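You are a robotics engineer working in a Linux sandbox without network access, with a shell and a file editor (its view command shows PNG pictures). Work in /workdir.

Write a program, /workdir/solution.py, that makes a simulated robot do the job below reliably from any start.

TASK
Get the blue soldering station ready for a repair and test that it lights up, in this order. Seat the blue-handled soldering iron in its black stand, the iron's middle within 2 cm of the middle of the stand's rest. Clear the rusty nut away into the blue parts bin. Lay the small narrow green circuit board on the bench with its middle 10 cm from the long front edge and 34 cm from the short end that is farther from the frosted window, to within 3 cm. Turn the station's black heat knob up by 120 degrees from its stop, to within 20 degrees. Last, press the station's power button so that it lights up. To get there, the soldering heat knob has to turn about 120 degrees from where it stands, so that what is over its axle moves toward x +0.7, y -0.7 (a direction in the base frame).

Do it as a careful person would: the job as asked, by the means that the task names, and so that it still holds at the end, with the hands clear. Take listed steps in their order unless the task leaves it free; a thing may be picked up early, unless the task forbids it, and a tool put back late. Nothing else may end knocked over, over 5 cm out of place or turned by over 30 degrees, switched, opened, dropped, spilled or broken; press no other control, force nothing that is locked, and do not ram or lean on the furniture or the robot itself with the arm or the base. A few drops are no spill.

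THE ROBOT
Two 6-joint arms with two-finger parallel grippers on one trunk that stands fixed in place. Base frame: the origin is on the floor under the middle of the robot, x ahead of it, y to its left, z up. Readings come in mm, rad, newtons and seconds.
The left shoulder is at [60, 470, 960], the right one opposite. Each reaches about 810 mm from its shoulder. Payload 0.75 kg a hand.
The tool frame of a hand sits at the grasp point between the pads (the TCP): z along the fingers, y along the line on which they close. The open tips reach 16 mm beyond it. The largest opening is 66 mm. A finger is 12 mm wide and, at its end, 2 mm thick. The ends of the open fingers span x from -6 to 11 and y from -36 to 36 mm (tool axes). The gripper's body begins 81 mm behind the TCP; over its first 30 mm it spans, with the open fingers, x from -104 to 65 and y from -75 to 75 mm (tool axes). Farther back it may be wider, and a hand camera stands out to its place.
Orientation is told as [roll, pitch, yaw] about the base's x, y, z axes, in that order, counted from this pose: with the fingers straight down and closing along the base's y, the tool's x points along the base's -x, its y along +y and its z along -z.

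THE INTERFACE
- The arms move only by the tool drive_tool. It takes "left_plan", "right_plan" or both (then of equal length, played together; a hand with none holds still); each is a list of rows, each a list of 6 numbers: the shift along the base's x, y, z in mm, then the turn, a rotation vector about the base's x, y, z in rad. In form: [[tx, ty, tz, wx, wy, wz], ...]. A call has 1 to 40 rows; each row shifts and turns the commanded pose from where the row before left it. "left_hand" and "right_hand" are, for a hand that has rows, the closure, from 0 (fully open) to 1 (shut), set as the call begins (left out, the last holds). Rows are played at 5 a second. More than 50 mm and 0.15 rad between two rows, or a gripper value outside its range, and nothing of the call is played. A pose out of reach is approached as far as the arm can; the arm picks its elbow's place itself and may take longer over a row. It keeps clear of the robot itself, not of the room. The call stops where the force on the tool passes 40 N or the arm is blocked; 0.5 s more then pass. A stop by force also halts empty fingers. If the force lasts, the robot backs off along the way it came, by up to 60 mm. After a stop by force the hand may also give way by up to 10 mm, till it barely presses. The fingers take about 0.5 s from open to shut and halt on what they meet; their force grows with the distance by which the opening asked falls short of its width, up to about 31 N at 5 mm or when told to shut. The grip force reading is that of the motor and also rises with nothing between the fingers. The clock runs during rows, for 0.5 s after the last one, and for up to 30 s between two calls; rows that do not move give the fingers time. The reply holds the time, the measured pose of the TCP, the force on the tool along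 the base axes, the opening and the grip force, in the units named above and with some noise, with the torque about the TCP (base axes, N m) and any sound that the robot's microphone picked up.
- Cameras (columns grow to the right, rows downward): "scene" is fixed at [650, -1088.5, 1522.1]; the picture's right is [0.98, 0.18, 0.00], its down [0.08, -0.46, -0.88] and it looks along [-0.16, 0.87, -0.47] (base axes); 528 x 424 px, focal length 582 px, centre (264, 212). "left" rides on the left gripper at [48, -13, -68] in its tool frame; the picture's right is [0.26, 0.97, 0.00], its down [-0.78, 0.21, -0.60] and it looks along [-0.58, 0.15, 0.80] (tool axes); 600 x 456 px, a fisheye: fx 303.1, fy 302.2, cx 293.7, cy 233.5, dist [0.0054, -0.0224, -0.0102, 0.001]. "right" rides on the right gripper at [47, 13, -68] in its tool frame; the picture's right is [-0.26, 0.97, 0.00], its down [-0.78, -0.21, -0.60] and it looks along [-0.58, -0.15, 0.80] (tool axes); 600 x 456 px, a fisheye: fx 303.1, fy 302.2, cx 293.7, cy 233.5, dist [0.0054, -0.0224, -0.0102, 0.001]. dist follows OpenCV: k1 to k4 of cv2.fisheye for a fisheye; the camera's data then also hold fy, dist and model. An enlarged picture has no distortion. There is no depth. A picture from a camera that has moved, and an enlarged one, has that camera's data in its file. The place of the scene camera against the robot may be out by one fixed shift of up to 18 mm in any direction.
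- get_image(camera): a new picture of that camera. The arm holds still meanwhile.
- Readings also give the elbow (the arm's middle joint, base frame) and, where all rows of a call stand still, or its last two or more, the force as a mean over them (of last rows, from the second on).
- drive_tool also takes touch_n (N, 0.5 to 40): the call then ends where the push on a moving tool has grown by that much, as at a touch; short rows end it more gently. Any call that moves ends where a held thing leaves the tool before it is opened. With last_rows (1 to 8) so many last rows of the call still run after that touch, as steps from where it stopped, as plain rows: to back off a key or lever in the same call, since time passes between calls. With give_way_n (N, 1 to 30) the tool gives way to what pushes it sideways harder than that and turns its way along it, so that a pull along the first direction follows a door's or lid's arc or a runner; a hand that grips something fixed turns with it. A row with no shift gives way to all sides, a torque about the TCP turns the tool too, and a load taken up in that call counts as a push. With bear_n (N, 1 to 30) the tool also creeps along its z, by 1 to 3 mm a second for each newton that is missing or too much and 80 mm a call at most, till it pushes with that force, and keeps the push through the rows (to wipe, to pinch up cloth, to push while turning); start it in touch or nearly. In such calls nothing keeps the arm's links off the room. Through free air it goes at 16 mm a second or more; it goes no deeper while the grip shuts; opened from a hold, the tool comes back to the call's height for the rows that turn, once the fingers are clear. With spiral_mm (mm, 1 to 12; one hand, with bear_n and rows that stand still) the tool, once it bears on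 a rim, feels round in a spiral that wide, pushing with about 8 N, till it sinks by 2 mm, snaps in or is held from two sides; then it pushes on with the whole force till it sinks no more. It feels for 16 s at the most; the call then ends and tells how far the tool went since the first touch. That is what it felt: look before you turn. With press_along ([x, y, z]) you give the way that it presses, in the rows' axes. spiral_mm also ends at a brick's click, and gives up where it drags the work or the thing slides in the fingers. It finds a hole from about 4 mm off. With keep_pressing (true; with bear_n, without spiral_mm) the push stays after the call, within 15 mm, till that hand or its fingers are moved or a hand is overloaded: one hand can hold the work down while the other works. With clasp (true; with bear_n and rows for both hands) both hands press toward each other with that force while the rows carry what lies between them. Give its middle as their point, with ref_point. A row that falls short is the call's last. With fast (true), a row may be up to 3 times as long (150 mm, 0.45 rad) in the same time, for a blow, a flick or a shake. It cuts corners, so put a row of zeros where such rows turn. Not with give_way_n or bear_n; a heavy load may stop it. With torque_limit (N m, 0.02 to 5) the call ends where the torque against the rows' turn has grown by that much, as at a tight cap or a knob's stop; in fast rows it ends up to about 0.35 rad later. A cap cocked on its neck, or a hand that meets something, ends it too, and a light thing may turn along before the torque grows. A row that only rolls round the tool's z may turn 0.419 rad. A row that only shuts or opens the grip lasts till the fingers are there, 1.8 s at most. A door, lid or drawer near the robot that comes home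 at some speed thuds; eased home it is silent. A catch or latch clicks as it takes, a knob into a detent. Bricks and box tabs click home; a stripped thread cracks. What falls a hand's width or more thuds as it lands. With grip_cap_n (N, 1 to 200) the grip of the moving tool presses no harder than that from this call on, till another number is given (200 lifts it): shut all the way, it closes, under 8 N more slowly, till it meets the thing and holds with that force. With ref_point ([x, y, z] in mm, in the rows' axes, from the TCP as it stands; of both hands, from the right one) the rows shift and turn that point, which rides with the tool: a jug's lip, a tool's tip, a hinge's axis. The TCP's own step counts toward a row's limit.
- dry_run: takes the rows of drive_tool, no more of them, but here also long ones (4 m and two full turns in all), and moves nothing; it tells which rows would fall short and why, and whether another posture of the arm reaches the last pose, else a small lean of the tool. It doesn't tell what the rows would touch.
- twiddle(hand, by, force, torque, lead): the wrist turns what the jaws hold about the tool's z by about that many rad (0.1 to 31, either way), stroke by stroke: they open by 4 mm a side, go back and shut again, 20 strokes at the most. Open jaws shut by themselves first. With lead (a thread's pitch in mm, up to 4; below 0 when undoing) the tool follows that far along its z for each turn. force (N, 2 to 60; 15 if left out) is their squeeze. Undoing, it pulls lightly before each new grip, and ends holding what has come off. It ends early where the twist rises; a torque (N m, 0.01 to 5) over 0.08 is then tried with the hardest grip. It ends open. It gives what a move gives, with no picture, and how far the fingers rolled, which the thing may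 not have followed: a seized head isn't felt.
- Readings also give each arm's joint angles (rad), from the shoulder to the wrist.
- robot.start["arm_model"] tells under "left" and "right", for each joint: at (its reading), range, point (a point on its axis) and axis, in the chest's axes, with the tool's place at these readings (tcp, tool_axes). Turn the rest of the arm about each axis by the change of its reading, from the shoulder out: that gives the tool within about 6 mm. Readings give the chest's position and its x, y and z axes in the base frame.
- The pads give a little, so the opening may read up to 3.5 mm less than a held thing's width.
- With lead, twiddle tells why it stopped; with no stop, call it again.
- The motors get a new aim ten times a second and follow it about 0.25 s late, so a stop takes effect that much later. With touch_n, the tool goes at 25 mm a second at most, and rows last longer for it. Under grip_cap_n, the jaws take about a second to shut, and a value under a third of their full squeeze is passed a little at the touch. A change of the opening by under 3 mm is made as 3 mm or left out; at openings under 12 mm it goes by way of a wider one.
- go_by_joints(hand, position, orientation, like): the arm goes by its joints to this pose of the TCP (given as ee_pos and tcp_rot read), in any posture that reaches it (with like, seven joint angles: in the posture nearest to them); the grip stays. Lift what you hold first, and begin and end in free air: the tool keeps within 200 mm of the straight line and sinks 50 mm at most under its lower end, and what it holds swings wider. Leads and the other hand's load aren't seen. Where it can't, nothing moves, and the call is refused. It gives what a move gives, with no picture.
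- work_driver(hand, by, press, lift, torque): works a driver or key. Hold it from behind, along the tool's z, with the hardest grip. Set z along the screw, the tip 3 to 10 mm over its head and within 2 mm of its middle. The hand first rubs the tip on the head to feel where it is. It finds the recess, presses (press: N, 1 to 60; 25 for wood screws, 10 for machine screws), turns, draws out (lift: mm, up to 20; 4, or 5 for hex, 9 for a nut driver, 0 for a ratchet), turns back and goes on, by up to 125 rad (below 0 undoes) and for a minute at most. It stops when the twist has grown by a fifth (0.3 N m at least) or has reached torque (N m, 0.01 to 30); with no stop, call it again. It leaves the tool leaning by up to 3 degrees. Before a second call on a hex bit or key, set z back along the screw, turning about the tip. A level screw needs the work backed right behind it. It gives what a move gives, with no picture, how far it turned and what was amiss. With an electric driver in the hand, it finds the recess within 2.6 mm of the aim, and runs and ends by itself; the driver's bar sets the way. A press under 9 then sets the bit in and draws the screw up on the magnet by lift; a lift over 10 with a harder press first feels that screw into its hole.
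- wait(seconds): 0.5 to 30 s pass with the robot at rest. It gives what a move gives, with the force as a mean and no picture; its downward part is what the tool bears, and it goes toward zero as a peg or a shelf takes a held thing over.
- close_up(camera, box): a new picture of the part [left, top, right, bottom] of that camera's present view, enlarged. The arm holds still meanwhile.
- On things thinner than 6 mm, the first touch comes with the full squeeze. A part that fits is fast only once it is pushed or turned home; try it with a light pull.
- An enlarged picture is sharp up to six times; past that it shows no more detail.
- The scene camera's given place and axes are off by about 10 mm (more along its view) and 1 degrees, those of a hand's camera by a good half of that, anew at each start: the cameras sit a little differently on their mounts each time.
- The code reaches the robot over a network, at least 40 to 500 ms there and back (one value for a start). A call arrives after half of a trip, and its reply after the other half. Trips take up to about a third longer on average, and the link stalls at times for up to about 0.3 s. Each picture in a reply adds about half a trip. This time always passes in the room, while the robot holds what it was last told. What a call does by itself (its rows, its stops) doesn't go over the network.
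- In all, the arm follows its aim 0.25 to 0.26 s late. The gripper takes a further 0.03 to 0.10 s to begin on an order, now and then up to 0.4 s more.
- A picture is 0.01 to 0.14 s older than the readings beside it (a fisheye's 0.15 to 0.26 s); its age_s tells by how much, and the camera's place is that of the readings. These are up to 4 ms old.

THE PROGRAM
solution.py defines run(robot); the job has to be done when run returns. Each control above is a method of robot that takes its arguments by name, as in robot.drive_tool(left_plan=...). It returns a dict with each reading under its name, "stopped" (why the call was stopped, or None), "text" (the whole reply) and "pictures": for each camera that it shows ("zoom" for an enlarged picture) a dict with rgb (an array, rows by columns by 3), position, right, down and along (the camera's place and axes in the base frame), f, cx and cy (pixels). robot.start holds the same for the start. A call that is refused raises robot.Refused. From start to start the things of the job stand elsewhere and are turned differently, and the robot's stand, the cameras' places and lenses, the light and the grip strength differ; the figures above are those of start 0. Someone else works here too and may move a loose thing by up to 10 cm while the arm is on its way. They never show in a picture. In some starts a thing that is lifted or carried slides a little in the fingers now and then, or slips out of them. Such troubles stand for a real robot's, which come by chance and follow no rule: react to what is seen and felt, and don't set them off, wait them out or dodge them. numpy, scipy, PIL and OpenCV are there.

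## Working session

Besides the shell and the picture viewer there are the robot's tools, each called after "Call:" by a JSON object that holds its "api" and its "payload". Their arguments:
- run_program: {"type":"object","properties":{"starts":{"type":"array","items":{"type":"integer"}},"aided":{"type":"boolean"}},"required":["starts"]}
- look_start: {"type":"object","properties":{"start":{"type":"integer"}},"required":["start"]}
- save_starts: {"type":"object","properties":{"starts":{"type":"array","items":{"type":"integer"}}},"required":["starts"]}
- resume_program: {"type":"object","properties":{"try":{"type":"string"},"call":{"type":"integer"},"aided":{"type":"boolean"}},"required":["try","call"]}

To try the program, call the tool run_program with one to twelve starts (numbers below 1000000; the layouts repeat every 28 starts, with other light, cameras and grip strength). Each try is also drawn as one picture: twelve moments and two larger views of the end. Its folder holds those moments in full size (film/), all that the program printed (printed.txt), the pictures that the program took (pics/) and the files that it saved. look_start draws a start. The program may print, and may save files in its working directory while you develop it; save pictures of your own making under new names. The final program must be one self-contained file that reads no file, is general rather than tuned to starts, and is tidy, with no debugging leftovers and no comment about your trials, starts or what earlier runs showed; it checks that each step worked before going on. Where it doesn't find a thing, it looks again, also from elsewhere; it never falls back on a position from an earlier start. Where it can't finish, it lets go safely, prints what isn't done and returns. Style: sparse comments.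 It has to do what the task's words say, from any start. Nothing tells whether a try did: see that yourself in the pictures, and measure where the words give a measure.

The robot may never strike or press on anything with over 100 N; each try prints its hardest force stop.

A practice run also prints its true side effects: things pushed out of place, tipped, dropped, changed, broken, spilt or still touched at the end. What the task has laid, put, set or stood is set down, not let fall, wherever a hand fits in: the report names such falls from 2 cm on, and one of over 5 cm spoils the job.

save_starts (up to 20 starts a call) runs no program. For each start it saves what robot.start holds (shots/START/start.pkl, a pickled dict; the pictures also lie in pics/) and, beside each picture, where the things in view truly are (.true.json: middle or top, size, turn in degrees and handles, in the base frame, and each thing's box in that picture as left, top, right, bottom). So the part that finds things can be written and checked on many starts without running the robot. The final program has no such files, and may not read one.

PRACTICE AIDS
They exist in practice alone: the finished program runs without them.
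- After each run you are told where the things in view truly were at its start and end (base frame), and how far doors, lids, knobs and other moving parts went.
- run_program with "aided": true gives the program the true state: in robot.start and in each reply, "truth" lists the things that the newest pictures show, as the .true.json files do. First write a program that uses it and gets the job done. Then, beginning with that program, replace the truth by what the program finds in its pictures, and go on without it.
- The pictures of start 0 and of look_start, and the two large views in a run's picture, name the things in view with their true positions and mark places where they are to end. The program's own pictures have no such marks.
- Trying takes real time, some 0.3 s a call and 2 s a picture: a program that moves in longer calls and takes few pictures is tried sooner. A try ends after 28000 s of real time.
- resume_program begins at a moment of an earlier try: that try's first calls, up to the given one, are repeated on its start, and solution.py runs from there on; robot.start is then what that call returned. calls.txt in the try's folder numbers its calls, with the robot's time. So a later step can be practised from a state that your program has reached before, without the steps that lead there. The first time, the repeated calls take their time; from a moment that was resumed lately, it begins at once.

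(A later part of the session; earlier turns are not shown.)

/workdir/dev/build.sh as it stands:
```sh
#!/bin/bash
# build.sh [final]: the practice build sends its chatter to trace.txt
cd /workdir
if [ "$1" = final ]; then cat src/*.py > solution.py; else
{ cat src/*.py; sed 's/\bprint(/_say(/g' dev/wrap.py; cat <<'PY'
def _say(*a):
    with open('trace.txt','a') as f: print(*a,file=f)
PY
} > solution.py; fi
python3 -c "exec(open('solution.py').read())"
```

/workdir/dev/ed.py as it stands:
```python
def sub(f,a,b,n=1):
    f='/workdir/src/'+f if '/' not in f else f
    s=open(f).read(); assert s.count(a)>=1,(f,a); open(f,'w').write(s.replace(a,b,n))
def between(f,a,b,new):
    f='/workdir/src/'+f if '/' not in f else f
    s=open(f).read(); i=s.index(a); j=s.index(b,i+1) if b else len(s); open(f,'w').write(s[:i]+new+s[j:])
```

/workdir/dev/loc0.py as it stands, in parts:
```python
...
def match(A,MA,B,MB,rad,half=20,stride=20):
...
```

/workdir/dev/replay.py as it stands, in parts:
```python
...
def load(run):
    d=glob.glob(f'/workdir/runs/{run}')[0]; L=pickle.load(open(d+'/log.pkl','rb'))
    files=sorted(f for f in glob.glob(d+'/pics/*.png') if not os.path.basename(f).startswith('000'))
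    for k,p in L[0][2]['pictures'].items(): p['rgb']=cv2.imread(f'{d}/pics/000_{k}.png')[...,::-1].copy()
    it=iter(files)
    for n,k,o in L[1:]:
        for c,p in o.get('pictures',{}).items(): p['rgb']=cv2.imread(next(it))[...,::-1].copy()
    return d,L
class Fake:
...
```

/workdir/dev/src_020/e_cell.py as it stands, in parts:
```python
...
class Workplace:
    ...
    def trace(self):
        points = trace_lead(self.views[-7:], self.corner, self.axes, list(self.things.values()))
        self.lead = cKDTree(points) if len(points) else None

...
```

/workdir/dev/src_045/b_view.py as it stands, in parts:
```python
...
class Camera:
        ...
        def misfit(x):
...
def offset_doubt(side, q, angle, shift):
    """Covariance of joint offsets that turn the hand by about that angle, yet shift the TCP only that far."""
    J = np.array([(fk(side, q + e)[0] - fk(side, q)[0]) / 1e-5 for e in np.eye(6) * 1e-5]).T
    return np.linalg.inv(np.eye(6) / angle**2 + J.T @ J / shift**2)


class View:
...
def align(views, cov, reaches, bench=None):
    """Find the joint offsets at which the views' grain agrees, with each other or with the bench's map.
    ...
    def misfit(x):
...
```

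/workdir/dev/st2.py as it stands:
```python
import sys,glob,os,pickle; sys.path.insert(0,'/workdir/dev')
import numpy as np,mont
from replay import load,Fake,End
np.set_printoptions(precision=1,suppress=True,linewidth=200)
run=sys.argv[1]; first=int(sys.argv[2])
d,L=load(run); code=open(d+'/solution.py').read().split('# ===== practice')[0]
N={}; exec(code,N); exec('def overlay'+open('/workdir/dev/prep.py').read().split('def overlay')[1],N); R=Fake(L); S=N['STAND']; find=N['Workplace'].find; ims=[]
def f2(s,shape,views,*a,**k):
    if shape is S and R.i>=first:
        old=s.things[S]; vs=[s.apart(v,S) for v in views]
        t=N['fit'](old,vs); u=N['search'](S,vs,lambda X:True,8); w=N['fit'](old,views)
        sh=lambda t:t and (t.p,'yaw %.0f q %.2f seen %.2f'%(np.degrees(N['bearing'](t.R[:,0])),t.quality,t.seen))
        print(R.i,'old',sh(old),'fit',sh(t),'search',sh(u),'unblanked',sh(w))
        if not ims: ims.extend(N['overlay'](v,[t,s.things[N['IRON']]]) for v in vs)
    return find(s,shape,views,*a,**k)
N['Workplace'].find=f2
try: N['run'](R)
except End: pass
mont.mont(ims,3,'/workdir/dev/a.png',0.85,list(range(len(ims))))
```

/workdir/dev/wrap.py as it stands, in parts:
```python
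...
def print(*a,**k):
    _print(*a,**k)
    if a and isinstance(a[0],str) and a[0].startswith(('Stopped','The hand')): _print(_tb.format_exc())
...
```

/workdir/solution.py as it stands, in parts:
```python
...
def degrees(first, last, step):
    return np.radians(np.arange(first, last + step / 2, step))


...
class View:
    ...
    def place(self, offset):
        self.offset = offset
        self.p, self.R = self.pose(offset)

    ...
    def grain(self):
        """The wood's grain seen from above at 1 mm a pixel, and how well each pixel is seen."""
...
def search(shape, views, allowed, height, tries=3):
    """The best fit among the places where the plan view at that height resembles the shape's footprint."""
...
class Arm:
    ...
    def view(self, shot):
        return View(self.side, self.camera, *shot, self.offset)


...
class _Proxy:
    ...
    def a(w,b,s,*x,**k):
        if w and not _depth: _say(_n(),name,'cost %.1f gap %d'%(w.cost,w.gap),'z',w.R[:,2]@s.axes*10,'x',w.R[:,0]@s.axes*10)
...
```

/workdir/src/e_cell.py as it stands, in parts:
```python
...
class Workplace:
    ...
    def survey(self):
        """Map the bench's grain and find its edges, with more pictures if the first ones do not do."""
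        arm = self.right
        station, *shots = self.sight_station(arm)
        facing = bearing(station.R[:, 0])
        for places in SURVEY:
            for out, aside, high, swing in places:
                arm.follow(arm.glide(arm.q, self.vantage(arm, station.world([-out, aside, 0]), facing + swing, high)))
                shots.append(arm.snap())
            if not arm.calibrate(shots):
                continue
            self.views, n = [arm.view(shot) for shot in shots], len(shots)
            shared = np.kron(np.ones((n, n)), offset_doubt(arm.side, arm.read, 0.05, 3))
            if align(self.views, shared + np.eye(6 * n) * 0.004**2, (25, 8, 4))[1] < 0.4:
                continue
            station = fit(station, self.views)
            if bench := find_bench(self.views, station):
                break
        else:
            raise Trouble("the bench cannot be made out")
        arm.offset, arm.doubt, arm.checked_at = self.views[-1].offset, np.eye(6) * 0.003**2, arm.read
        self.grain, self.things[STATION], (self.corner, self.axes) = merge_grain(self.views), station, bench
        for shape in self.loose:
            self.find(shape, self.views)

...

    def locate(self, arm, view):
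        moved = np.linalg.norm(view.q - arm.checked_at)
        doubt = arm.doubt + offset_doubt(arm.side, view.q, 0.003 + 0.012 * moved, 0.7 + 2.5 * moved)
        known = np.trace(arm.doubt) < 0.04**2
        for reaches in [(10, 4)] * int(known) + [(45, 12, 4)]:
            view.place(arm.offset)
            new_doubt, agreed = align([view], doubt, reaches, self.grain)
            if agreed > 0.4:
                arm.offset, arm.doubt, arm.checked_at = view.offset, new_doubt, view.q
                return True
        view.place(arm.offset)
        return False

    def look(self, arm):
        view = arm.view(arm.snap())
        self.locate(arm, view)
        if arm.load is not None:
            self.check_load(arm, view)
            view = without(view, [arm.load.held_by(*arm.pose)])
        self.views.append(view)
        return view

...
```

```bash
cd /workdir && (python3 dev/st2.py 051_start1167 249 > /tmp/a.txt 2>&1; cp dev/a.png dev/b1.png) ; python3 dev/st2.py 051_start1194 247; cat /tmp/a.txt; python3 dev/st2.py 044_start1145 167 | head -3; grep "iron stand" runs/051_start1194/trace.txt | tail -1 | cut -c1-130;  grep "iron stand" runs/051_start1167/trace.txt | tail -1 | cut -c1-130
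```

```text
247 old (array([461.4, -14.7, 931. ]), 'yaw 47 q 0.66 seen 0.55') fit (array([461.3, -14.6, 931. ]), 'yaw 46 q 0.52 seen 0.53') search (array([461.7, -13.8, 931. ]), 'yaw 47 q 0.53 seen 0.52') unblanked (array([461.3, -14.6, 931. ]), 'yaw 46 q 0.54 seen 1.00')
249 old (array([461.4, -14.7, 931. ]), 'yaw 47 q 0.66 seen 0.55') fit (array([460.3, -13.7, 931. ]), 'yaw 48 q 0.69 seen 0.48') search (array([460.5, -14. , 931. ]), 'yaw 48 q 0.68 seen 0.48') unblanked (array([460.5, -13.2, 931. ]), 'yaw 48 q 0.72 seen 0.78')
249 old (array([496.4, -22. , 931. ]), 'yaw -13 q 0.84 seen 0.54') fit (array([485.3, -14.3, 931. ]), 'yaw -10 q 0.51 seen 0.48') search (array([484.1, -13.9, 931. ]), 'yaw -11 q 0.51 seen 0.48') unblanked (array([482.9, -13.7, 931. ]), 'yaw -11 q 0.55 seen 1.00')
251 old (array([496.4, -22. , 931. ]), 'yaw -13 q 0.84 seen 0.54') fit (array([495.3, -19.7, 931. ]), 'yaw -14 q 1.06 seen 0.69') search (array([494.8, -21.1, 931. ]), 'yaw -13 q 1.04 seen 0.69') unblanked (array([495.3, -19.7, 931. ]), 'yaw -14 q 0.80 seen 0.90')
167 old (array([ 401.9, -149.5,  931. ]), 'yaw 38 q 0.77 seen 0.45') fit (array([ 392.4, -139.7,  931. ]), 'yaw 40 q 0.78 seen 0.59') search (array([ 392.2, -139.2,  931. ]), 'yaw 39 q 0.80 seen 0.59') unblanked (array([ 391.7, -139.7,  931. ]), 'yaw 39 q 0.72 seen 1.00')
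Stopped: 169. Not done: station switched on.
251 TRUTH ldering iron [451.0, -22.0, 937.0] -133.0 [916.0, 959.0] iron stand [459.0, -15.0, 931.0] -42.0  rusty nut [676.0, 152.0
251 TRUTH ldering iron [503.0, -21.0, 936.0] -13.0 [911.0, 962.0] iron stand [495.0, -20.0, 931.0] -105.0  rusty nut [643.0, 159.0
```

```bash
cd /workdir && awk '$1>=228 && $1<=252' runs/051_start1167/trace.txt | grep -v TRUTH | cut -c1-170; grep -c "locate right False" runs/0{44,50,51}_start*/trace.txt | grep -v ":0" | tr '\n' ' '
```

```text
228   move right 2 calls 1 at [622. -44. 935.] err [-0.1 -0.9  0.3] F [-24. -12.  -0.] gap 0.0 
229   move right 2 calls 1 at [622. -42. 935.] err [-1.  -0.9 -0.2] F [-22. -14.   0.] gap 0.0 
230   move right 2 calls 1 at [623. -41. 935.] err [-0.9 -0.4 -0.1] F [-22. -14.   1.] gap 0.0 
231   move right 2 calls 1 at [623. -40. 934.] err [-2.  -0.7 -1.1] F [-25. -15.  -0.] gap 0.0 
232   move right 2 calls 1 at [625. -39. 934.] err [-1.3 -0.9 -1.2] F [-26. -16.  -0.] gap 0.0 
233   move right 3 calls 1 at [613. -51. 934.] err [-0.7 -0.  -0.3] F [25. 15. -4.] gap 0.0 
234   gap 50 -> 49.4 0.0
234 press_way cost 11.7 gap 0 z [-1.7  8.  -5.8] x [-4.9 -5.8 -6.5]
235   move right 5 calls 1 at [604. -71. 962.] err [ 0.1 -0.   0.9] F [21. 12. -3.] gap 49.4 
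236 locate right True jump [ 0.2 -0.5  0.1] [ 0.1 -0.   0. ]
236 lit True
236 ##### review
236 ##### scan
237   gap 66.0 -> 65.9 0.0
238   move right 29 calls 1 at [ 383. -205. 1102.] err [0.1 0.6 1.7] F [ 4.  3. -5.] gap 65.9 
239 locate right True jump [-1.8  1.9  2.7] [ 0.4 -0.5 -1.3]
240   move right 12 calls 1 at [ 260.  -83. 1099.] err [ 0.2  0.3 -0.8] F [ 1. -1.  3.] gap 65.9 
241 locate right True jump [0.2 1.3 0.8] [ 0.4 -0.4 -0.3]
242   move right 9 calls 1 at [ 360.  -85. 1096.] err [-0.4 -0.6 -0.7] F [-14. -17. -10.] gap 65.9 
243 locate right True jump [-2.7  1.3 -2.1] [-0.6  0.1 -0.2]
244   move right 10 calls 1 at [ 444. -162. 1147.] err [-0.2  0.6  1.1] F [6. 7. 1.] gap 65.9 
245 locate right True jump [-2.3 -1.1 -1.5] [-0.6  0.6 -0.1]
246   move right 22 calls 1 at [ 466. -107. 1094.] err [ 0.7 -0.   0. ] F [-16. -15. -11.] gap 65.9 
247 locate right True jump [0.9 0.  2.6] [ 0.2 -0.5  0.9]
248   move right 12 calls 1 at [ 347.   -3. 1096.] err [-0.8  0.1  1.4] F [14. 23. 11.] gap 65.9 
249 locate right True jump [1.2 1.1 1.6] [ 0.5 -0.3  0. ]
249 find station True [258.8 285.9  26. ] yaw 91 q 0.70 seen 1.00 moved [-18.3  -0.8   0. ]
249 find bin True [ 51.1 412.6  62. ] yaw -90 q 0.85 seen 1.00 moved [-19.2  -1.7   0. ]
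249 find stand False [143.  190.8  31. ] yaw 32 q 0.84 seen 0.54 moved [0. 0. 0.]
249 find iron True [134.1 194.6  36.9] yaw 31 q 0.87 seen 1.00 moved [-15.   -0.4   0.4]
249 find circuit board True [324.1 101.3   3.5] yaw 75 q 0.83 seen 1.00 moved [-16.5   0.3   0. ]
249 ##### hunt stand
250   move right 16 calls 1 at [ 507. -143. 1074.] err [-0.5 -0.8 -0.2] F [-10.  -7.  -4.] gap 65.9 
251 locate right True jump [-3.1  0.2 -2.7] [-0.9  0.6 -1.1]
251 find stand True [126.7 190.5  31. ] yaw 32 q 0.97 seen 0.60 moved [-16.4  -0.3   0. ]
251 iron_offset [ 8.5 -0.5  5.9] strayed 12 ('q 0.87', 'dir', array([ 9.9, -0.1, -1. ]))
252   move right 21 calls 1 at [ 350. -422. 1146.] err [0.4 0.6 0.9] F [13.  3.  9.] gap 65.9 
```

View /workdir/dev/b1.png

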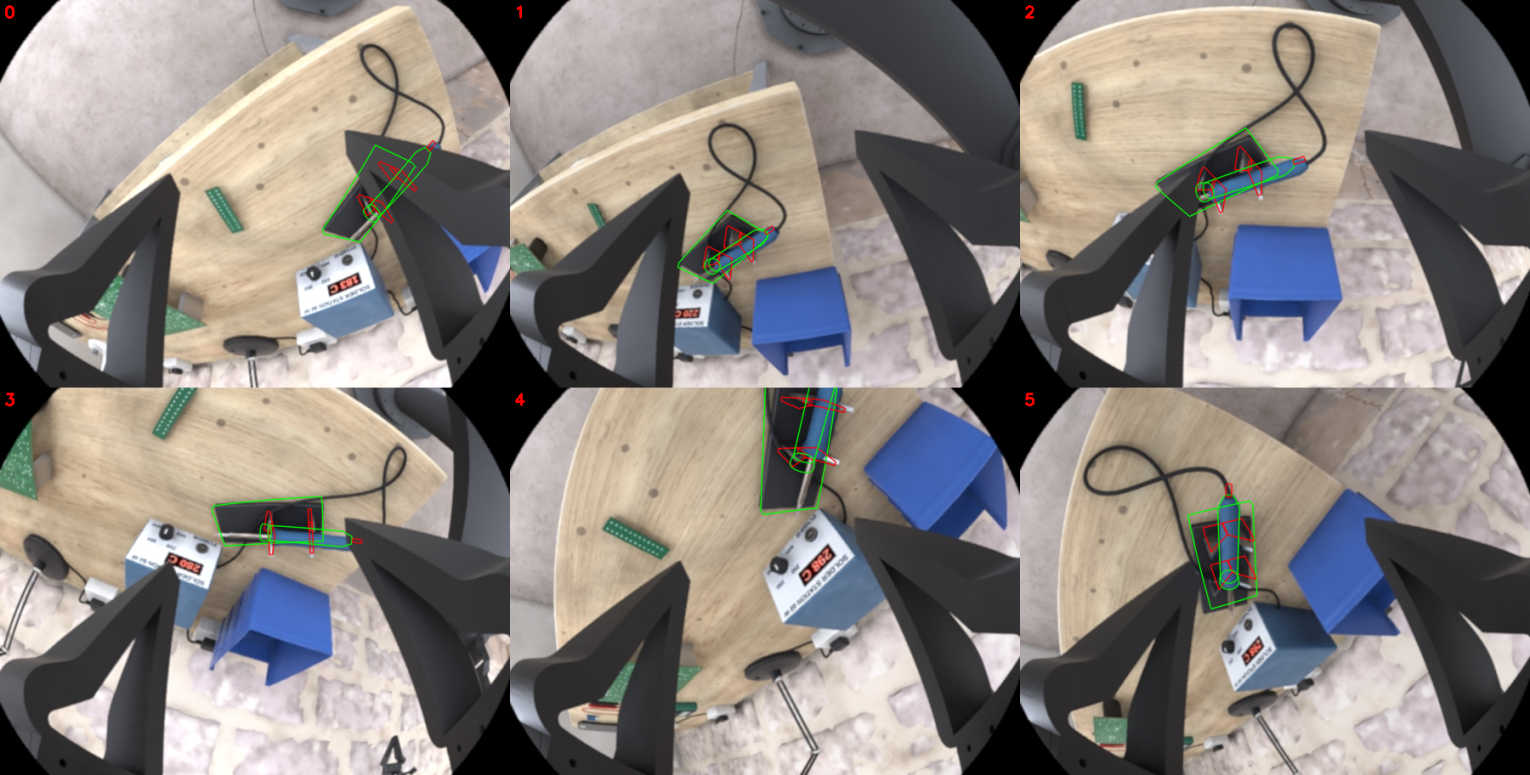

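```bash
cd /workdir; python3 - <<'EOF'
import glob,re,numpy as np
n=0
for d in sorted(glob.glob('/workdir/runs/0[2-5][0-9]_start*')):
    r=int(d.split('/')[-1][:3])
    if r<29: continue
    try: T=open(d+'/trace.txt').read().splitlines()
    except: continue
    step='';out=[];pos=[]
    for l in T:
        if m:=re.match(r'(\d+) ##### (make_room|seat_iron|bin_nut|lay_board|turn_knob|switch_on)',l): step=m[2]
        if m:=re.match(r'(\d+) find bin True \[(.*?)\].*seen (\S+) moved',l):
            p=np.array(m[2].split(),float)
            if float(m[3])>0.9: pos.append((m[1],step,p))
    if len(pos)<4: continue
    n+=1; med=np.median([p for _,_,p in pos],0)
    out=[f"{k}({s[:5]}){(p-med)[:2].round().astype(int).tolist()}" for k,s,p in pos if np.linalg.norm(p-med)>6]
    if out: print(d.split('/')[-1],*out)
print(n)
EOF
awk '$1>=160 && $1<=240' runs/051_start1167/trace.txt | grep -E "locate|#####|find|pointer" | cut -c1-150; sed -n 125,222p src/b_view.py
```

```text
031_start1028 11()[4, -9] 33(make_)[3, -10] 55(make_)[2, -9] 84(make_)[3, -9] 114(make_)[2, -9] 144(seat_)[-3, 10] 180(bin_n)[-2, 9] 207(lay_b)[-3, 9] 244(turn_)[-2, 9] 272(switc)[-2, 9]
032_start1110 233(turn_)[11, -1]
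036_start1129 247(turn_)[14, 0]
036_start1139 246(turn_)[-16, 0]
044_start1145 167(turn_)[-10, 0]
044_start1149 248(turn_)[15, -2]
044_start1150 174(seat_)[-5, 5] 206(seat_)[-4, 5] 279(lay_b)[-4, 5]
051_start1167 249(switc)[-19, -2]
95
164 locate right True jump [-0.4 -0.3 -0.1] [-0. -0.  0.]
168 ##### review
168 ##### scan
171 locate right True jump [1.8 0.7 0.8] [ 0.1 -0.4 -0.5]
173 locate right True jump [ 1.1  0.3 -0.3] [-0.  -0.1 -0.1]
175 locate right True jump [-1.5 -0.1  0.8] [-0.1  0.4  0.1]
177 locate right True jump [-0.7  0.5 -0.8] [-0.4  0.4  0. ]
179 locate right True jump [ 0.2 -0.9  0.5] [ 0.3 -0.9  0.1]
181 locate right True jump [ 0.7 -0.4  0. ] [ 0.1 -0.3 -0.1]
181 find station True [276.7 286.2  26. ] yaw 90 q 0.82 seen 1.00 moved [-1.  -0.5  0. ]
181 find bin True [ 70.3 413.8  62. ] yaw 89 q 0.96 seen 1.00 moved [ 0.5 -0.5  0. ]
181 find stand True [143.8 189.5  31. ] yaw 33 q 0.84 seen 0.54 moved [ 0.4 -0.6  0. ]
181 find iron True [149.2 195.   37. ] yaw 31 q 0.88 seen 1.00 moved [-0.4 -0.3  0. ]
181 find circuit board True [340.6 101.    3.5] yaw 74 q 0.86 seen 1.00 moved [-0.6 -0.4 -1.1]
181 ##### turn_knob
184 locate right True jump [ 1.3  0.3 -0.7] [-0.4  0.3 -0.4]
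184 pointer -119.99999999999999
192 locate right True jump [-0.2 -0.2 -0.1] [0.  0.1 0. ]
192 pointer -65.0
200 locate right True jump [-1.5 -0.3 -2. ] [-0.   0.2  0.4]
200 pointer -14.0
208 locate right True jump [-0.  -0.4 -0.7] [-0.   0.1 -0. ]
208 pointer -2.0
208 ##### review
208 ##### scan
211 locate right True jump [ 6.5 -1.8  2.2] [-0.4 -1.7 -2.4]
213 locate right True jump [ 0.7  0.7 -0.1] [ 0.1  0.  -0. ]
215 locate right True jump [-1.  -0.3  0.3] [-0.3  0.3  0.1]
217 locate right True jump [-0.9  0.6 -0.7] [-0.3  0.3 -0. ]
219 locate right True jump [ 0.3 -1.1  0.2] [ 0.3 -1.   0. ]
221 locate right True jump [ 0.9 -0.5  0.2] [ 0.1 -0.2 -0.1]
221 find station True [277.1 286.2  26. ] yaw 90 q 0.81 seen 1.00 moved [ 0. -1.  0.]
221 find bin True [ 70.3 414.3  62. ] yaw 89 q 0.96 seen 1.00 moved [0.  0.5 0. ]
221 find stand True [143.  190.8  31. ] yaw 32 q 0.84 seen 0.54 moved [-0.8  1.2  0. ]
221 find iron True [149.1 194.9  36.6] yaw 31 q 0.88 seen 1.00 moved [-0.  -0.  -0.4]
221 find circuit board True [340.6 101.    3.5] yaw 75 q 0.85 seen 1.00 moved [0. 0. 0.]
221 ##### switch_on
224 locate right True jump [-2.3  4.  -0.8] [0.5 0.1 1.2]
236 locate right True jump [ 0.2 -0.5  0.1] [ 0.1 -0.   0. ]
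236 ##### review
236 ##### scan
239 locate right True jump [-1.8  1.9  2.7] [ 0.4 -0.5 -1.3]
    def pose(self, offset):
        p, R = fk(self.side, self.q + offset)
        return p + R @ self.camera.p, R @ self.camera.R

    def place(self, offset):
        self.offset = offset
        self.p, self.R = self.pose(offset)

    def pixel(self, X):
        return self.camera.pixel((X - self.p) @ self.R)

    def sample(self, image, X):
        """Values of the image where the points X appear; zero outside the picture."""
        px = np.rint(self.pixel(X)).astype(int)
        x, y = px[..., 0], px[..., 1]
        inside = (x >= 0) & (y >= 0) & (x < image.shape[1]) & (y < image.shape[0])
        return image[y * inside, x * inside] * inside

    def grain(self):
        """The wood's grain seen from above at 1 mm a pixel, and how well each pixel is seen."""
        axes = [MAP_ORIGIN[i] + np.arange(1.5, MAP_SIZE[i], 4) for i in (0, 1)]
        X = np.dstack(np.meshgrid(*axes, [TOP]))
        px = cv2.resize(self.pixel(X).astype(np.float32), MAP_SIZE)
        footprint = ((X - self.p) ** 2).sum(-1) / (self.p[2] - TOP) / self.camera.f[0]
        footprint = cv2.resize(footprint.astype(np.float32), MAP_SIZE)
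        thin = self.light < cv2.morphologyEx(self.light, cv2.MORPH_CLOSE, np.ones((7, 7))) - 0.35
        clean = morph(self.wood & self.seen & ~thin, cv2.MORPH_ERODE, 7).astype(np.uint8)
        mask = (cv2.remap(clean, px, None, cv2.INTER_NEAREST) * (footprint < 3)).astype(np.float32)
        flat = cv2.remap(self.light, px, None, cv2.INTER_LINEAR) * mask
        fine, coarse = (blur(flat, s) / (blur(mask, s) + 1e-4) for s in (1, 4))
        return np.clip((fine - coarse) * mask, -0.05, 0.05), mask / np.maximum(footprint, 0.7) ** 2


def match_grain(first, second, reach, half=20):
    """Patches of the first grain found again in the second: places in both, and the weight of the match."""
    shared = cv2.blur(((first[1] > 0) & (second[1] > 0)).astype(np.float32), (2 * half + 1,) * 2)
    m, found = half + reach + 1, []
    for y, x in np.argwhere(shared[m:-m:half, m:-m:half] > 0.55) * half + m:
        score = cv2.matchTemplate(second[0][y - m:y + m + 1, x - m:x + m + 1],
                                  first[0][y - half:y + half + 1, x - half:x + half + 1], cv2.TM_CCOEFF_NORMED)
        _, best, _, (i, j) = cv2.minMaxLoc(score[1:-1, 1:-1])
        n = score[j:j + 3, i:i + 3].astype(float)
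        twist = (n[2, 2] + n[0, 0] - n[0, 2] - n[2, 0]) / 4
        sharp = -np.array([[n[1, 2] + n[1, 0] - 2 * best, twist], [twist, n[2, 1] + n[0, 1] - 2 * best]])
        if best > 0.4 and n.max() <= best and np.linalg.det(sharp) > 1e-5:
            shift = np.clip(np.linalg.solve(sharp, [n[1, 2] - n[1, 0], n[2, 1] - n[0, 1]]) / 2, -1, 1) + [i - reach, j - reach]
            weight = np.linalg.cholesky(sharp * 6 / (1.05 - best)).T
            found.append([*(MAP_ORIGIN + [x, y]), *(MAP_ORIGIN + [x, y] + shift), *weight.ravel()])
    found = np.reshape(found, (-1, 8))
    return found[:, :2], found[:, 2:4], found[:, 4:].reshape(-1, 2, 2)


def align(views, cov, reaches, bench=None):
    """Find the joint offsets at which the views' grain agrees, with each other or with the bench's map.

    Returns their covariance and the share of patches that agree."""
    prior = np.concatenate([view.offset for view in views])
    x, info = prior.copy(), np.linalg.inv(cov)

    def rays(view, xy):
        return (np.c_[xy, np.full(len(xy), TOP)] - view.p) @ view.R

    def land(pose, ray):
        ray = ray @ pose[1].T
        return pose[0][:2] + ray[:, :2] * (TOP - pose[0][2]) / ray[:, 2:]

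    def misfit(x):
        poses = [view.pose(offset) for view, offset in zip(views, x.reshape(-1, 6))]
        out = []
        for a, b, ray_a, ray_b, weight in links:
            gap = land(poses[a], ray_a) - (land(poses[b], ray_b) if b is not None else ray_b)
            scale = np.mean([(views[k].p[2] - TOP) / (poses[k][0][2] - TOP) for k in (a, b) if k is not None])
            out.append(np.einsum("nij,nj->ni", weight, gap) * scale)
        return np.concatenate(out)

    for reach in reaches:
        grains, links = [view.grain() for view in views], []
        for a, view in enumerate(views):
            for b in [None] if bench else range(a):
                here, there, weight = match_grain(grains[a], bench or grains[b], reach)
                links.append((a, b, rays(view, here), there if bench else rays(views[b], there), weight))
        if sum(len(link[2]) for link in links) < 8:
            return cov, 0.0
        for spread in np.geomspace(reach / 2, max(reach / 12, 0.8), 8):
            r = misfit(x)
            J = np.array([(misfit(x + e) - r).ravel() / 1e-5 for e in np.eye(len(x)) * 1e-5]).T
            trust = np.repeat(1 / (1 + (r**2).sum(1) / spread**2) ** 2, 2) / spread**2
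            H = J.T @ (J * trust[:, None]) + info
            x = x - np.linalg.solve(H, J.T @ (trust * r.ravel()) + info @ (x - prior))
        for view, offset in zip(views, x.reshape(-1, 6)):
            view.place(offset)
    return np.linalg.inv(H), np.mean(np.linalg.norm(misfit(x), axis=1) < 1.2)


def merge_grain(views):
    grains = [view.grain() for view in views]
    weight = sum(w for _, w in grains)
    return sum(g * w for g, w in grains) / (weight + 1e-6), weight
```

```bash
cd /workdir && cat > dev/loc9.py <<'EOF'
"""Narrow against wide search at each locate after the knob step begins."""
import sys,glob,os,re,time; sys.path.insert(0,'/workdir/dev')
import numpy as np
from replay import load,Fake,End
np.set_printoptions(precision=1,suppress=True,linewidth=200)
for run in sys.argv[1:]:
    d,L=load(run); code=open(d+'/solution.py').read().split('# ===== practice')[0]
    first=int(re.search(r'(\d+) ##### turn_knob',open(d+'/trace.txt').read())[1])
    N={}; exec(code,N); R=Fake(L); loc=N['Workplace'].locate
    def l2(s,arm,view):
        if R.i>first:
            moved=np.linalg.norm(view.q-arm.checked_at); doubt=arm.doubt+N['offset_doubt'](arm.side,view.q,0.003+0.012*moved,0.7+2.5*moved); out=[]
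            p0=N['fk'](arm.side,view.q+arm.offset)[0]; ps=[]
            for reaches in ((10,4),(45,12,4),(25,8,4)):
                view.place(arm.offset); t=time.time(); nd,ag=N['align']([view],doubt,reaches,s.grain)
                n=len(N['match_grain'](view.grain(),s.grain,4)[0])
                z=view.R[:,2]; hit=view.p+z*(900-view.p[2])/z[2]; ps.append(hit)
                out.append('%s ag %.2f n %d d %s'%(reaches[0],ag,n,((hit-ps[0])@s.axes)[:2]))
            if max(np.linalg.norm(p-ps[0]) for p in ps)>2.5 or os.environ.get('ALL'): print(run,R.i,'h %.0f moved %.1f'%(view.p[2]-900,moved),' | '.join(out),flush=True)
            view.place(arm.offset)
        return loc(s,arm,view)
    N['Workplace'].locate=l2
    N['run'](R)
EOF
(python3 dev/loc9.py 036_start1139 036_start1129 044_start1149 > /tmp/a.txt 2>&1 &); ALL=1 python3 dev/loc9.py 051_start1167; python3 dev/loc9.py 044_start1145 032_start1110; sleep 5; cat /tmp/a.txt; grep -n "def offset_doubt" -A12 src/*.py
```

```text
051_start1167 184 h 55 moved 1.6 10 ag 0.80 n 44 d [0. 0.] | 45 ag 0.80 n 44 d [-0.1 -0.6] | 25 ag 0.80 n 44 d [-0.1 -0.3]
051_start1167 192 h 55 moved 0.2 10 ag 0.80 n 43 d [0. 0.] | 45 ag 0.80 n 43 d [0.  0.2] | 25 ag 0.81 n 43 d [0.  0.2]
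051_start1167 200 h 50 moved 2.0 10 ag 0.78 n 50 d [0. 0.] | 45 ag 0.78 n 50 d [0.1 1.5] | 25 ag 0.78 n 50 d [0.2 1.1]
051_start1167 208 h 52 moved 0.1 10 ag 0.85 n 53 d [0. 0.] | 45 ag 0.85 n 53 d [0.2 1. ] | 25 ag 0.85 n 53 d [0.2 0.7]
051_start1167 211 h 267 moved 2.2 10 ag 0.22 n 22 d [0. 0.] | 45 ag 0.92 n 197 d [15.7  4.6] | 25 ag 0.93 n 197 d [15.7  4.6]
051_start1167 213 h 265 moved 0.4 10 ag 0.75 n 101 d [0. 0.] | 45 ag 0.76 n 101 d [ 0. -0.] | 25 ag 0.76 n 103 d [ 0. -0.]
051_start1167 215 h 255 moved 0.6 10 ag 0.92 n 213 d [0. 0.] | 45 ag 0.92 n 213 d [ 0. -0.] | 25 ag 0.92 n 213 d [-0.  0.]
051_start1167 217 h 296 moved 0.6 10 ag 0.90 n 258 d [0. 0.] | 45 ag 0.90 n 258 d [-0.  0.] | 25 ag 0.91 n 258 d [-0.  0.]
051_start1167 219 h 244 moved 1.5 10 ag 0.86 n 178 d [0. 0.] | 45 ag 0.86 n 178 d [ 0. -0.] | 25 ag 0.86 n 178 d [-0. -0.]
051_start1167 221 h 247 moved 0.4 10 ag 0.84 n 105 d [0. 0.] | 45 ag 0.84 n 106 d [-0. -0.] | 25 ag 0.84 n 105 d [-0.  0.]
051_start1167 224 h 72 moved 1.8 10 ag 0.94 n 32 d [0. 0.] | 45 ag 0.94 n 32 d [0.1 0.2] | 25 ag 0.94 n 32 d [0.1 0.7]
051_start1167 236 h 73 moved 0.1 10 ag 0.92 n 37 d [0. 0.] | 45 ag 0.89 n 37 d [0. 0.] | 25 ag 0.92 n 37 d [ 0. -0.]
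051_start1167 239 h 269 moved 1.7 10 ag 0.57 n 55 d [0. 0.] | 45 ag 0.89 n 189 d [15.8 -0. ] | 25 ag 0.89 n 190 d [15.8 -0. ]
051_start1167 241 h 264 moved 0.4 10 ag 0.50 n 29 d [0. 0.] | 45 ag 0.75 n 121 d [14.7  1.2] | 25 ag 0.75 n 120 d [14.7  1.2]
051_start1167 243 h 253 moved 0.6 10 ag 0.68 n 63 d [0. 0.] | 45 ag 0.89 n 214 d [15.1 -0.8] | 25 ag 0.89 n 214 d [15.1 -0.8]
051_start1167 245 h 297 moved 0.7 10 ag 0.62 n 70 d [0. 0.] | 45 ag 0.90 n 262 d [18.  -1.5] | 25 ag 0.90 n 262 d [18.  -1.5]
051_start1167 247 h 243 moved 1.5 10 ag 0.40 n 55 d [0. 0.] | 45 ag 0.87 n 190 d [21.2  0.4] | 25 ag 0.87 n 190 d [21.2  0.4]
051_start1167 249 h 245 moved 0.4 10 ag 0.37 n 19 d [0. 0.] | 45 ag 0.84 n 117 d [20.8  0.6] | 25 ag 0.82 n 117 d [20.8  0.6]
051_start1167 251 h 219 moved 1.4 10 ag 0.92 n 216 d [0. 0.] | 45 ag 0.91 n 216 d [ 0. -0.] | 25 ag 0.91 n 216 d [-0. -0.]
044_start1145 136 h 66 moved 1.7 10 ag 0.83 n 48 d [0. 0.] | 45 ag 0.83 n 48 d [ 3.2 11.6] | 25 ag 0.83 n 48 d [ 0.2 -0.8]
044_start1145 157 h 271 moved 2.4 10 ag 0.56 n 46 d [0. 0.] | 45 ag 0.92 n 201 d [13.1  0. ] | 25 ag 0.92 n 201 d [13.1  0. ]
044_start1145 159 h 269 moved 0.5 10 ag 0.74 n 24 d [0. 0.] | 45 ag 0.85 n 114 d [15.1 -0.1] | 25 ag 0.84 n 114 d [15.1 -0.1]
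044_start1145 161 h 271 moved 0.9 10 ag 0.63 n 55 d [0. 0.] | 45 ag 0.95 n 221 d [13.8 -0.1] | 25 ag 0.95 n 221 d [13.8 -0.1]
044_start1145 163 h 307 moved 0.7 10 ag 0.51 n 65 d [0. 0.] | 45 ag 0.92 n 284 d [15.3 -0.7] | 25 ag 0.92 n 284 d [15.3 -0.7]
044_start1145 165 h 254 moved 1.5 10 ag 0.74 n 47 d [0. 0.] | 45 ag 0.90 n 178 d [16.  -0.5] | 25 ag 0.90 n 178 d [16.  -0.5]
044_start1145 167 h 259 moved 0.4 10 ag 0.61 n 32 d [0. 0.] | 45 ag 0.85 n 129 d [18.3 -0.2] | 25 ag 0.86 n 129 d [18.3 -0.2]
Stopped: 169. Not done: station switched on.
032_start1110 223 h 269 moved 1.8 10 ag 0.65 n 61 d [0. 0.] | 45 ag 0.88 n 191 d [-13.3   0.3] | 25 ag 0.88 n 192 d [-13.3   0.3]
032_start1110 225 h 266 moved 0.4 10 ag 0.50 n 23 d [0. 0.] | 45 ag 0.85 n 103 d [-10.8  -0.4] | 25 ag 0.87 n 103 d [-10.8  -0.4]
Stopped: 235. Not done: station switched on.
Stopped: 50. Not done: iron in its stand, nut in the bin, circuit board in its place, heat knob turned up, station switched on.
Stopped: 50. Not done: iron in its stand, nut in the bin, circuit board in its place, heat knob turned up, station switched on.
044_start1149 209 h 46 moved 1.6 10 ag 0.88 n 49 d [0. 0.] | 45 ag 0.90 n 49 d [-0.1  3. ] | 25 ag 0.88 n 49 d [-0.6 -0.7]
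044_start1149 225 h 48 moved 2.5 10 ag 0.92 n 60 d [0. 0.] | 45 ag 0.92 n 60 d [0.6 2.6] | 25 ag 0.92 n 60 d [0.2 0.6]
044_start1149 227 h 55 moved 2.2 10 ag 0.91 n 59 d [0. 0.] | 45 ag 0.92 n 59 d [ -73.6 -379.7] | 25 ag 0.92 n 59 d [ -77.9 -399.9]
044_start1149 235 h 43 moved 2.5 10 ag 0.95 n 53 d [0. 0.] | 45 ag 0.91 n 53 d [1.2 4.9] | 25 ag 0.91 n 53 d [1.1 4.3]
044_start1149 238 h 270 moved 2.4 10 ag 0.57 n 80 d [0. 0.] | 45 ag 0.92 n 173 d [-14.4   0.1] | 25 ag 0.92 n 173 d [-14.4   0.1]
044_start1149 240 h 269 moved 0.5 10 ag 0.49 n 39 d [0. 0.] | 45 ag 0.83 n 100 d [-14.5  -0.6] | 25 ag 0.84 n 100 d [-14.5  -0.6]
044_start1149 242 h 265 moved 0.7 10 ag 0.78 n 76 d [0. 0.] | 45 ag 0.91 n 187 d [-14.7   0.3] | 25 ag 0.91 n 187 d [-14.7   0.3]
044_start1149 244 h 295 moved 0.7 10 ag 0.74 n 73 d [0. 0.] | 45 ag 0.91 n 233 d [-15.   0.] | 25 ag 0.90 n 233 d [-14.9   0. ]
044_start1149 246 h 244 moved 1.5 10 ag 0.68 n 52 d [0. 0.] | 45 ag 0.93 n 179 d [-14.4   0.4] | 25 ag 0.93 n 179 d [-14.4   0.4]
044_start1149 248 h 249 moved 0.4 10 ag 0.50 n 26 d [0. 0.] | 45 ag 0.19 n 72 d [-12.    0.9] | 25 ag 0.20 n 70 d [-11.9   0.9]
044_start1149 266 h 54 moved 2.4 10 ag 0.88 n 52 d [0. 0.] | 45 ag 0.88 n 52 d [ 41.1 262.9] | 25 ag 0.88 n 52 d [ -78.  -496.7]
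src/b_view.py:103:def offset_doubt(side, q, angle, shift):
src/b_view.py-104-    """Covariance of joint offsets that turn the hand by about that angle, yet shift the TCP only that far."""
src/b_view.py-105-    J = np.array([(fk(side, q + e)[0] - fk(side, q)[0]) / 1e-5 for e in np.eye(6) * 1e-5]).T
src/b_view.py-106-    return np.linalg.inv(np.eye(6) / angle**2 + J.T @ J / shift**2)
src/b_view.py-107-
src/b_view.py-108-
src/b_view.py-109-class View:
src/b_view.py-110-    """A picture with its colours told relative to the bench's wood, and the pose it was taken from."""
src/b_view.py-111-
src/b_view.py-112-    def __init__(self, side, camera, image, q, gap, offset):
src/b_view.py-113-        self.side, self.camera, self.image, self.q, self.gap = side, camera, image, q, gap
src/b_view.py-114-        rgb = blur(image, 0.8) + 2
src/b_view.py-115-        self.red, self.blue = np.moveaxis(np.log(rgb[..., [0, 2]] / rgb[..., [1]]) - camera.tint, 2, 0).astype(np.float32)
```

```bash
cd /workdir && python3 - <<'EOF'
import sys; sys.path.insert(0,'dev')
from ed import sub,between
sub('b_view.py','Returns their covariance and the share of patches that agree.','Returns their covariance and, for each patch, whether it agrees.')
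sub('b_view.py','            return cov, 0.0\n','            return cov, np.zeros(1, bool)\n')
sub('b_view.py','return np.linalg.inv(H), np.mean(np.linalg.norm(misfit(x), axis=1) < 1.2)','return np.linalg.inv(H), np.linalg.norm(misfit(x), axis=1) < 1.2')
sub('e_cell.py','(25, 8, 4))[1] < 0.4:','(25, 8, 4))[1].mean() < 0.4:')
between('e_cell.py','    def locate(self, arm, view):','    def look(self, arm):','''    def locate(self, arm, view):
        """Match the view with the bench's map. A miss along the grain agrees in part, so a wide search checks the narrow one."""
        moved = np.linalg.norm(view.q - arm.checked_at)
        doubt = arm.doubt + offset_doubt(arm.side, view.q, 0.003 + 0.012 * moved, 0.7 + 2.5 * moved)
        known, prior, most = np.trace(arm.doubt) < 0.04**2, arm.offset, 0
        for reaches in [(10, 4)] * int(known) + [(45, 12, 4)]:
            view.place(prior)
            new_doubt, agreeing = align([view], doubt, reaches, self.grain)
            if agreeing.mean() > 0.4 and agreeing.sum() > 1.5 * most:
                arm.offset, arm.doubt, arm.checked_at, most = view.offset, new_doubt, view.q, agreeing.sum()
        view.place(arm.offset)
        return most > 0

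''')
EOF
grep -n "align(" src/*.py
cat > dev/loc10.py <<'EOF'
"""Where the new locate would differ from the run's own (state follows the old one)."""
import sys,glob,os,re,time; sys.path.insert(0,'/workdir/dev')
import numpy as np
from replay import load,Fake,End
np.set_printoptions(precision=1,suppress=True,linewidth=200)
M={}; exec(''.join(open(f).read() for f in sorted(glob.glob('/workdir/src/*.py'))),M)
for run in sys.argv[1:]:
    d,L=load(run); code=open(d+'/solution.py').read().split('# ===== practice')[0]
    N={}; exec(code,N); R=Fake(L); loc=N['Workplace'].locate; cnt=[0,0.]; ratios=[]
    def l2(s,arm,view):
        if np.trace(arm.doubt)<0.04**2:
            moved=np.linalg.norm(view.q-arm.checked_at); doubt=arm.doubt+N['offset_doubt'](arm.side,view.q,0.003+0.012*moved,0.7+2.5*moved); res=[]
            for reaches in ((10,4),(45,12,4)):
                view.place(arm.offset); t=time.process_time(); nd,ag=M['align']([view],doubt,reaches,s.grain); res.append((ag.mean(),ag.sum(),view.p,view.R)); dt=time.process_time()-t
            cnt[0]+=1; cnt[1]+=dt; a,b=res; ratios.append(b[1]/max(a[1],1))
            if a[0]>0.4 and b[0]>0.4 and b[1]>1.3*a[1]: print(run,R.i,arm.side,'h %.0f'%(view.p[2]-900),'narrow %.2f %d wide %.2f %d'%(*a[:2],*b[:2]),(b[2]-a[2])@s.axes,np.degrees(N['rotvec'](b[3]@a[3].T)),flush=True)
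            view.place(arm.offset)
        return loc(s,arm,view)
    N['Workplace'].locate=l2
    N['print']=lambda *a:None
    N['run'](R); print(run,'locates',cnt[0],'extra cpu %.0f'%cnt[1],'reached',R.i,'of',len(L),flush=True)
EOF
(timeout 560 python3 dev/loc10.py 051_start1167 051_start1194 051_start1150 > /tmp/a.txt 2>&1 &); timeout 540 python3 dev/loc10.py 051_start1131 051_start1165 051_start1020; sleep 10; cat /tmp/a.txt
```

```text
src/b_view.py:177:def align(views, cov, reaches, bench=None):
src/e_cell.py:96:            if align(self.views, shared + np.eye(6 * n) * 0.004**2, (25, 8, 4))[1].mean() < 0.4:
src/e_cell.py:131:            new_doubt, agreeing = align([view], doubt, reaches, self.grain)
051_start1131 180 right h 273 narrow 0.46 19 wide 0.95 190 [ 1.5  4.  -6.2] [-1.9 -1.9 -1.7]
051_start1131 locates 61 extra cpu 13 reached 223 of 224
051_start1165 locates 66 extra cpu 14 reached 254 of 255
051_start1020 locates 56 extra cpu 12 reached 229 of 292
051_start1167 239 right h 269 narrow 0.57 31 wide 0.89 169 [ 5.6  2.4 -0.1] [-1.1 -0.7 -1. ]
051_start1167 241 right h 264 narrow 0.50 13 wide 0.75 91 [ 6.3  4.5 -1.1] [-1.2 -0.6 -0.8]
051_start1167 243 right h 253 narrow 0.68 30 wide 0.89 190 [9.8 3.2 1.1] [-0.9 -0.1 -0.5]
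051_start1167 245 right h 297 narrow 0.62 43 wide 0.90 235 [10.4  1.9  2. ] [-0.8 -0.2 -0.5]
051_start1167 247 right h 243 narrow 0.40 23 wide 0.87 166 [10.6  2.  -3.4] [-0.8 -0.9 -1. ]
051_start1167 locates 68 extra cpu 15 reached 252 of 253
051_start1194 237 right h 264 narrow 0.51 21 wide 0.88 178 [ 4.3  2.3 -1.9] [-1.6 -1.5 -2.1]
051_start1194 locates 64 extra cpu 13 reached 252 of 253
```

```bash
cd /workdir && dev/build.sh
```

```text
(no output)
```

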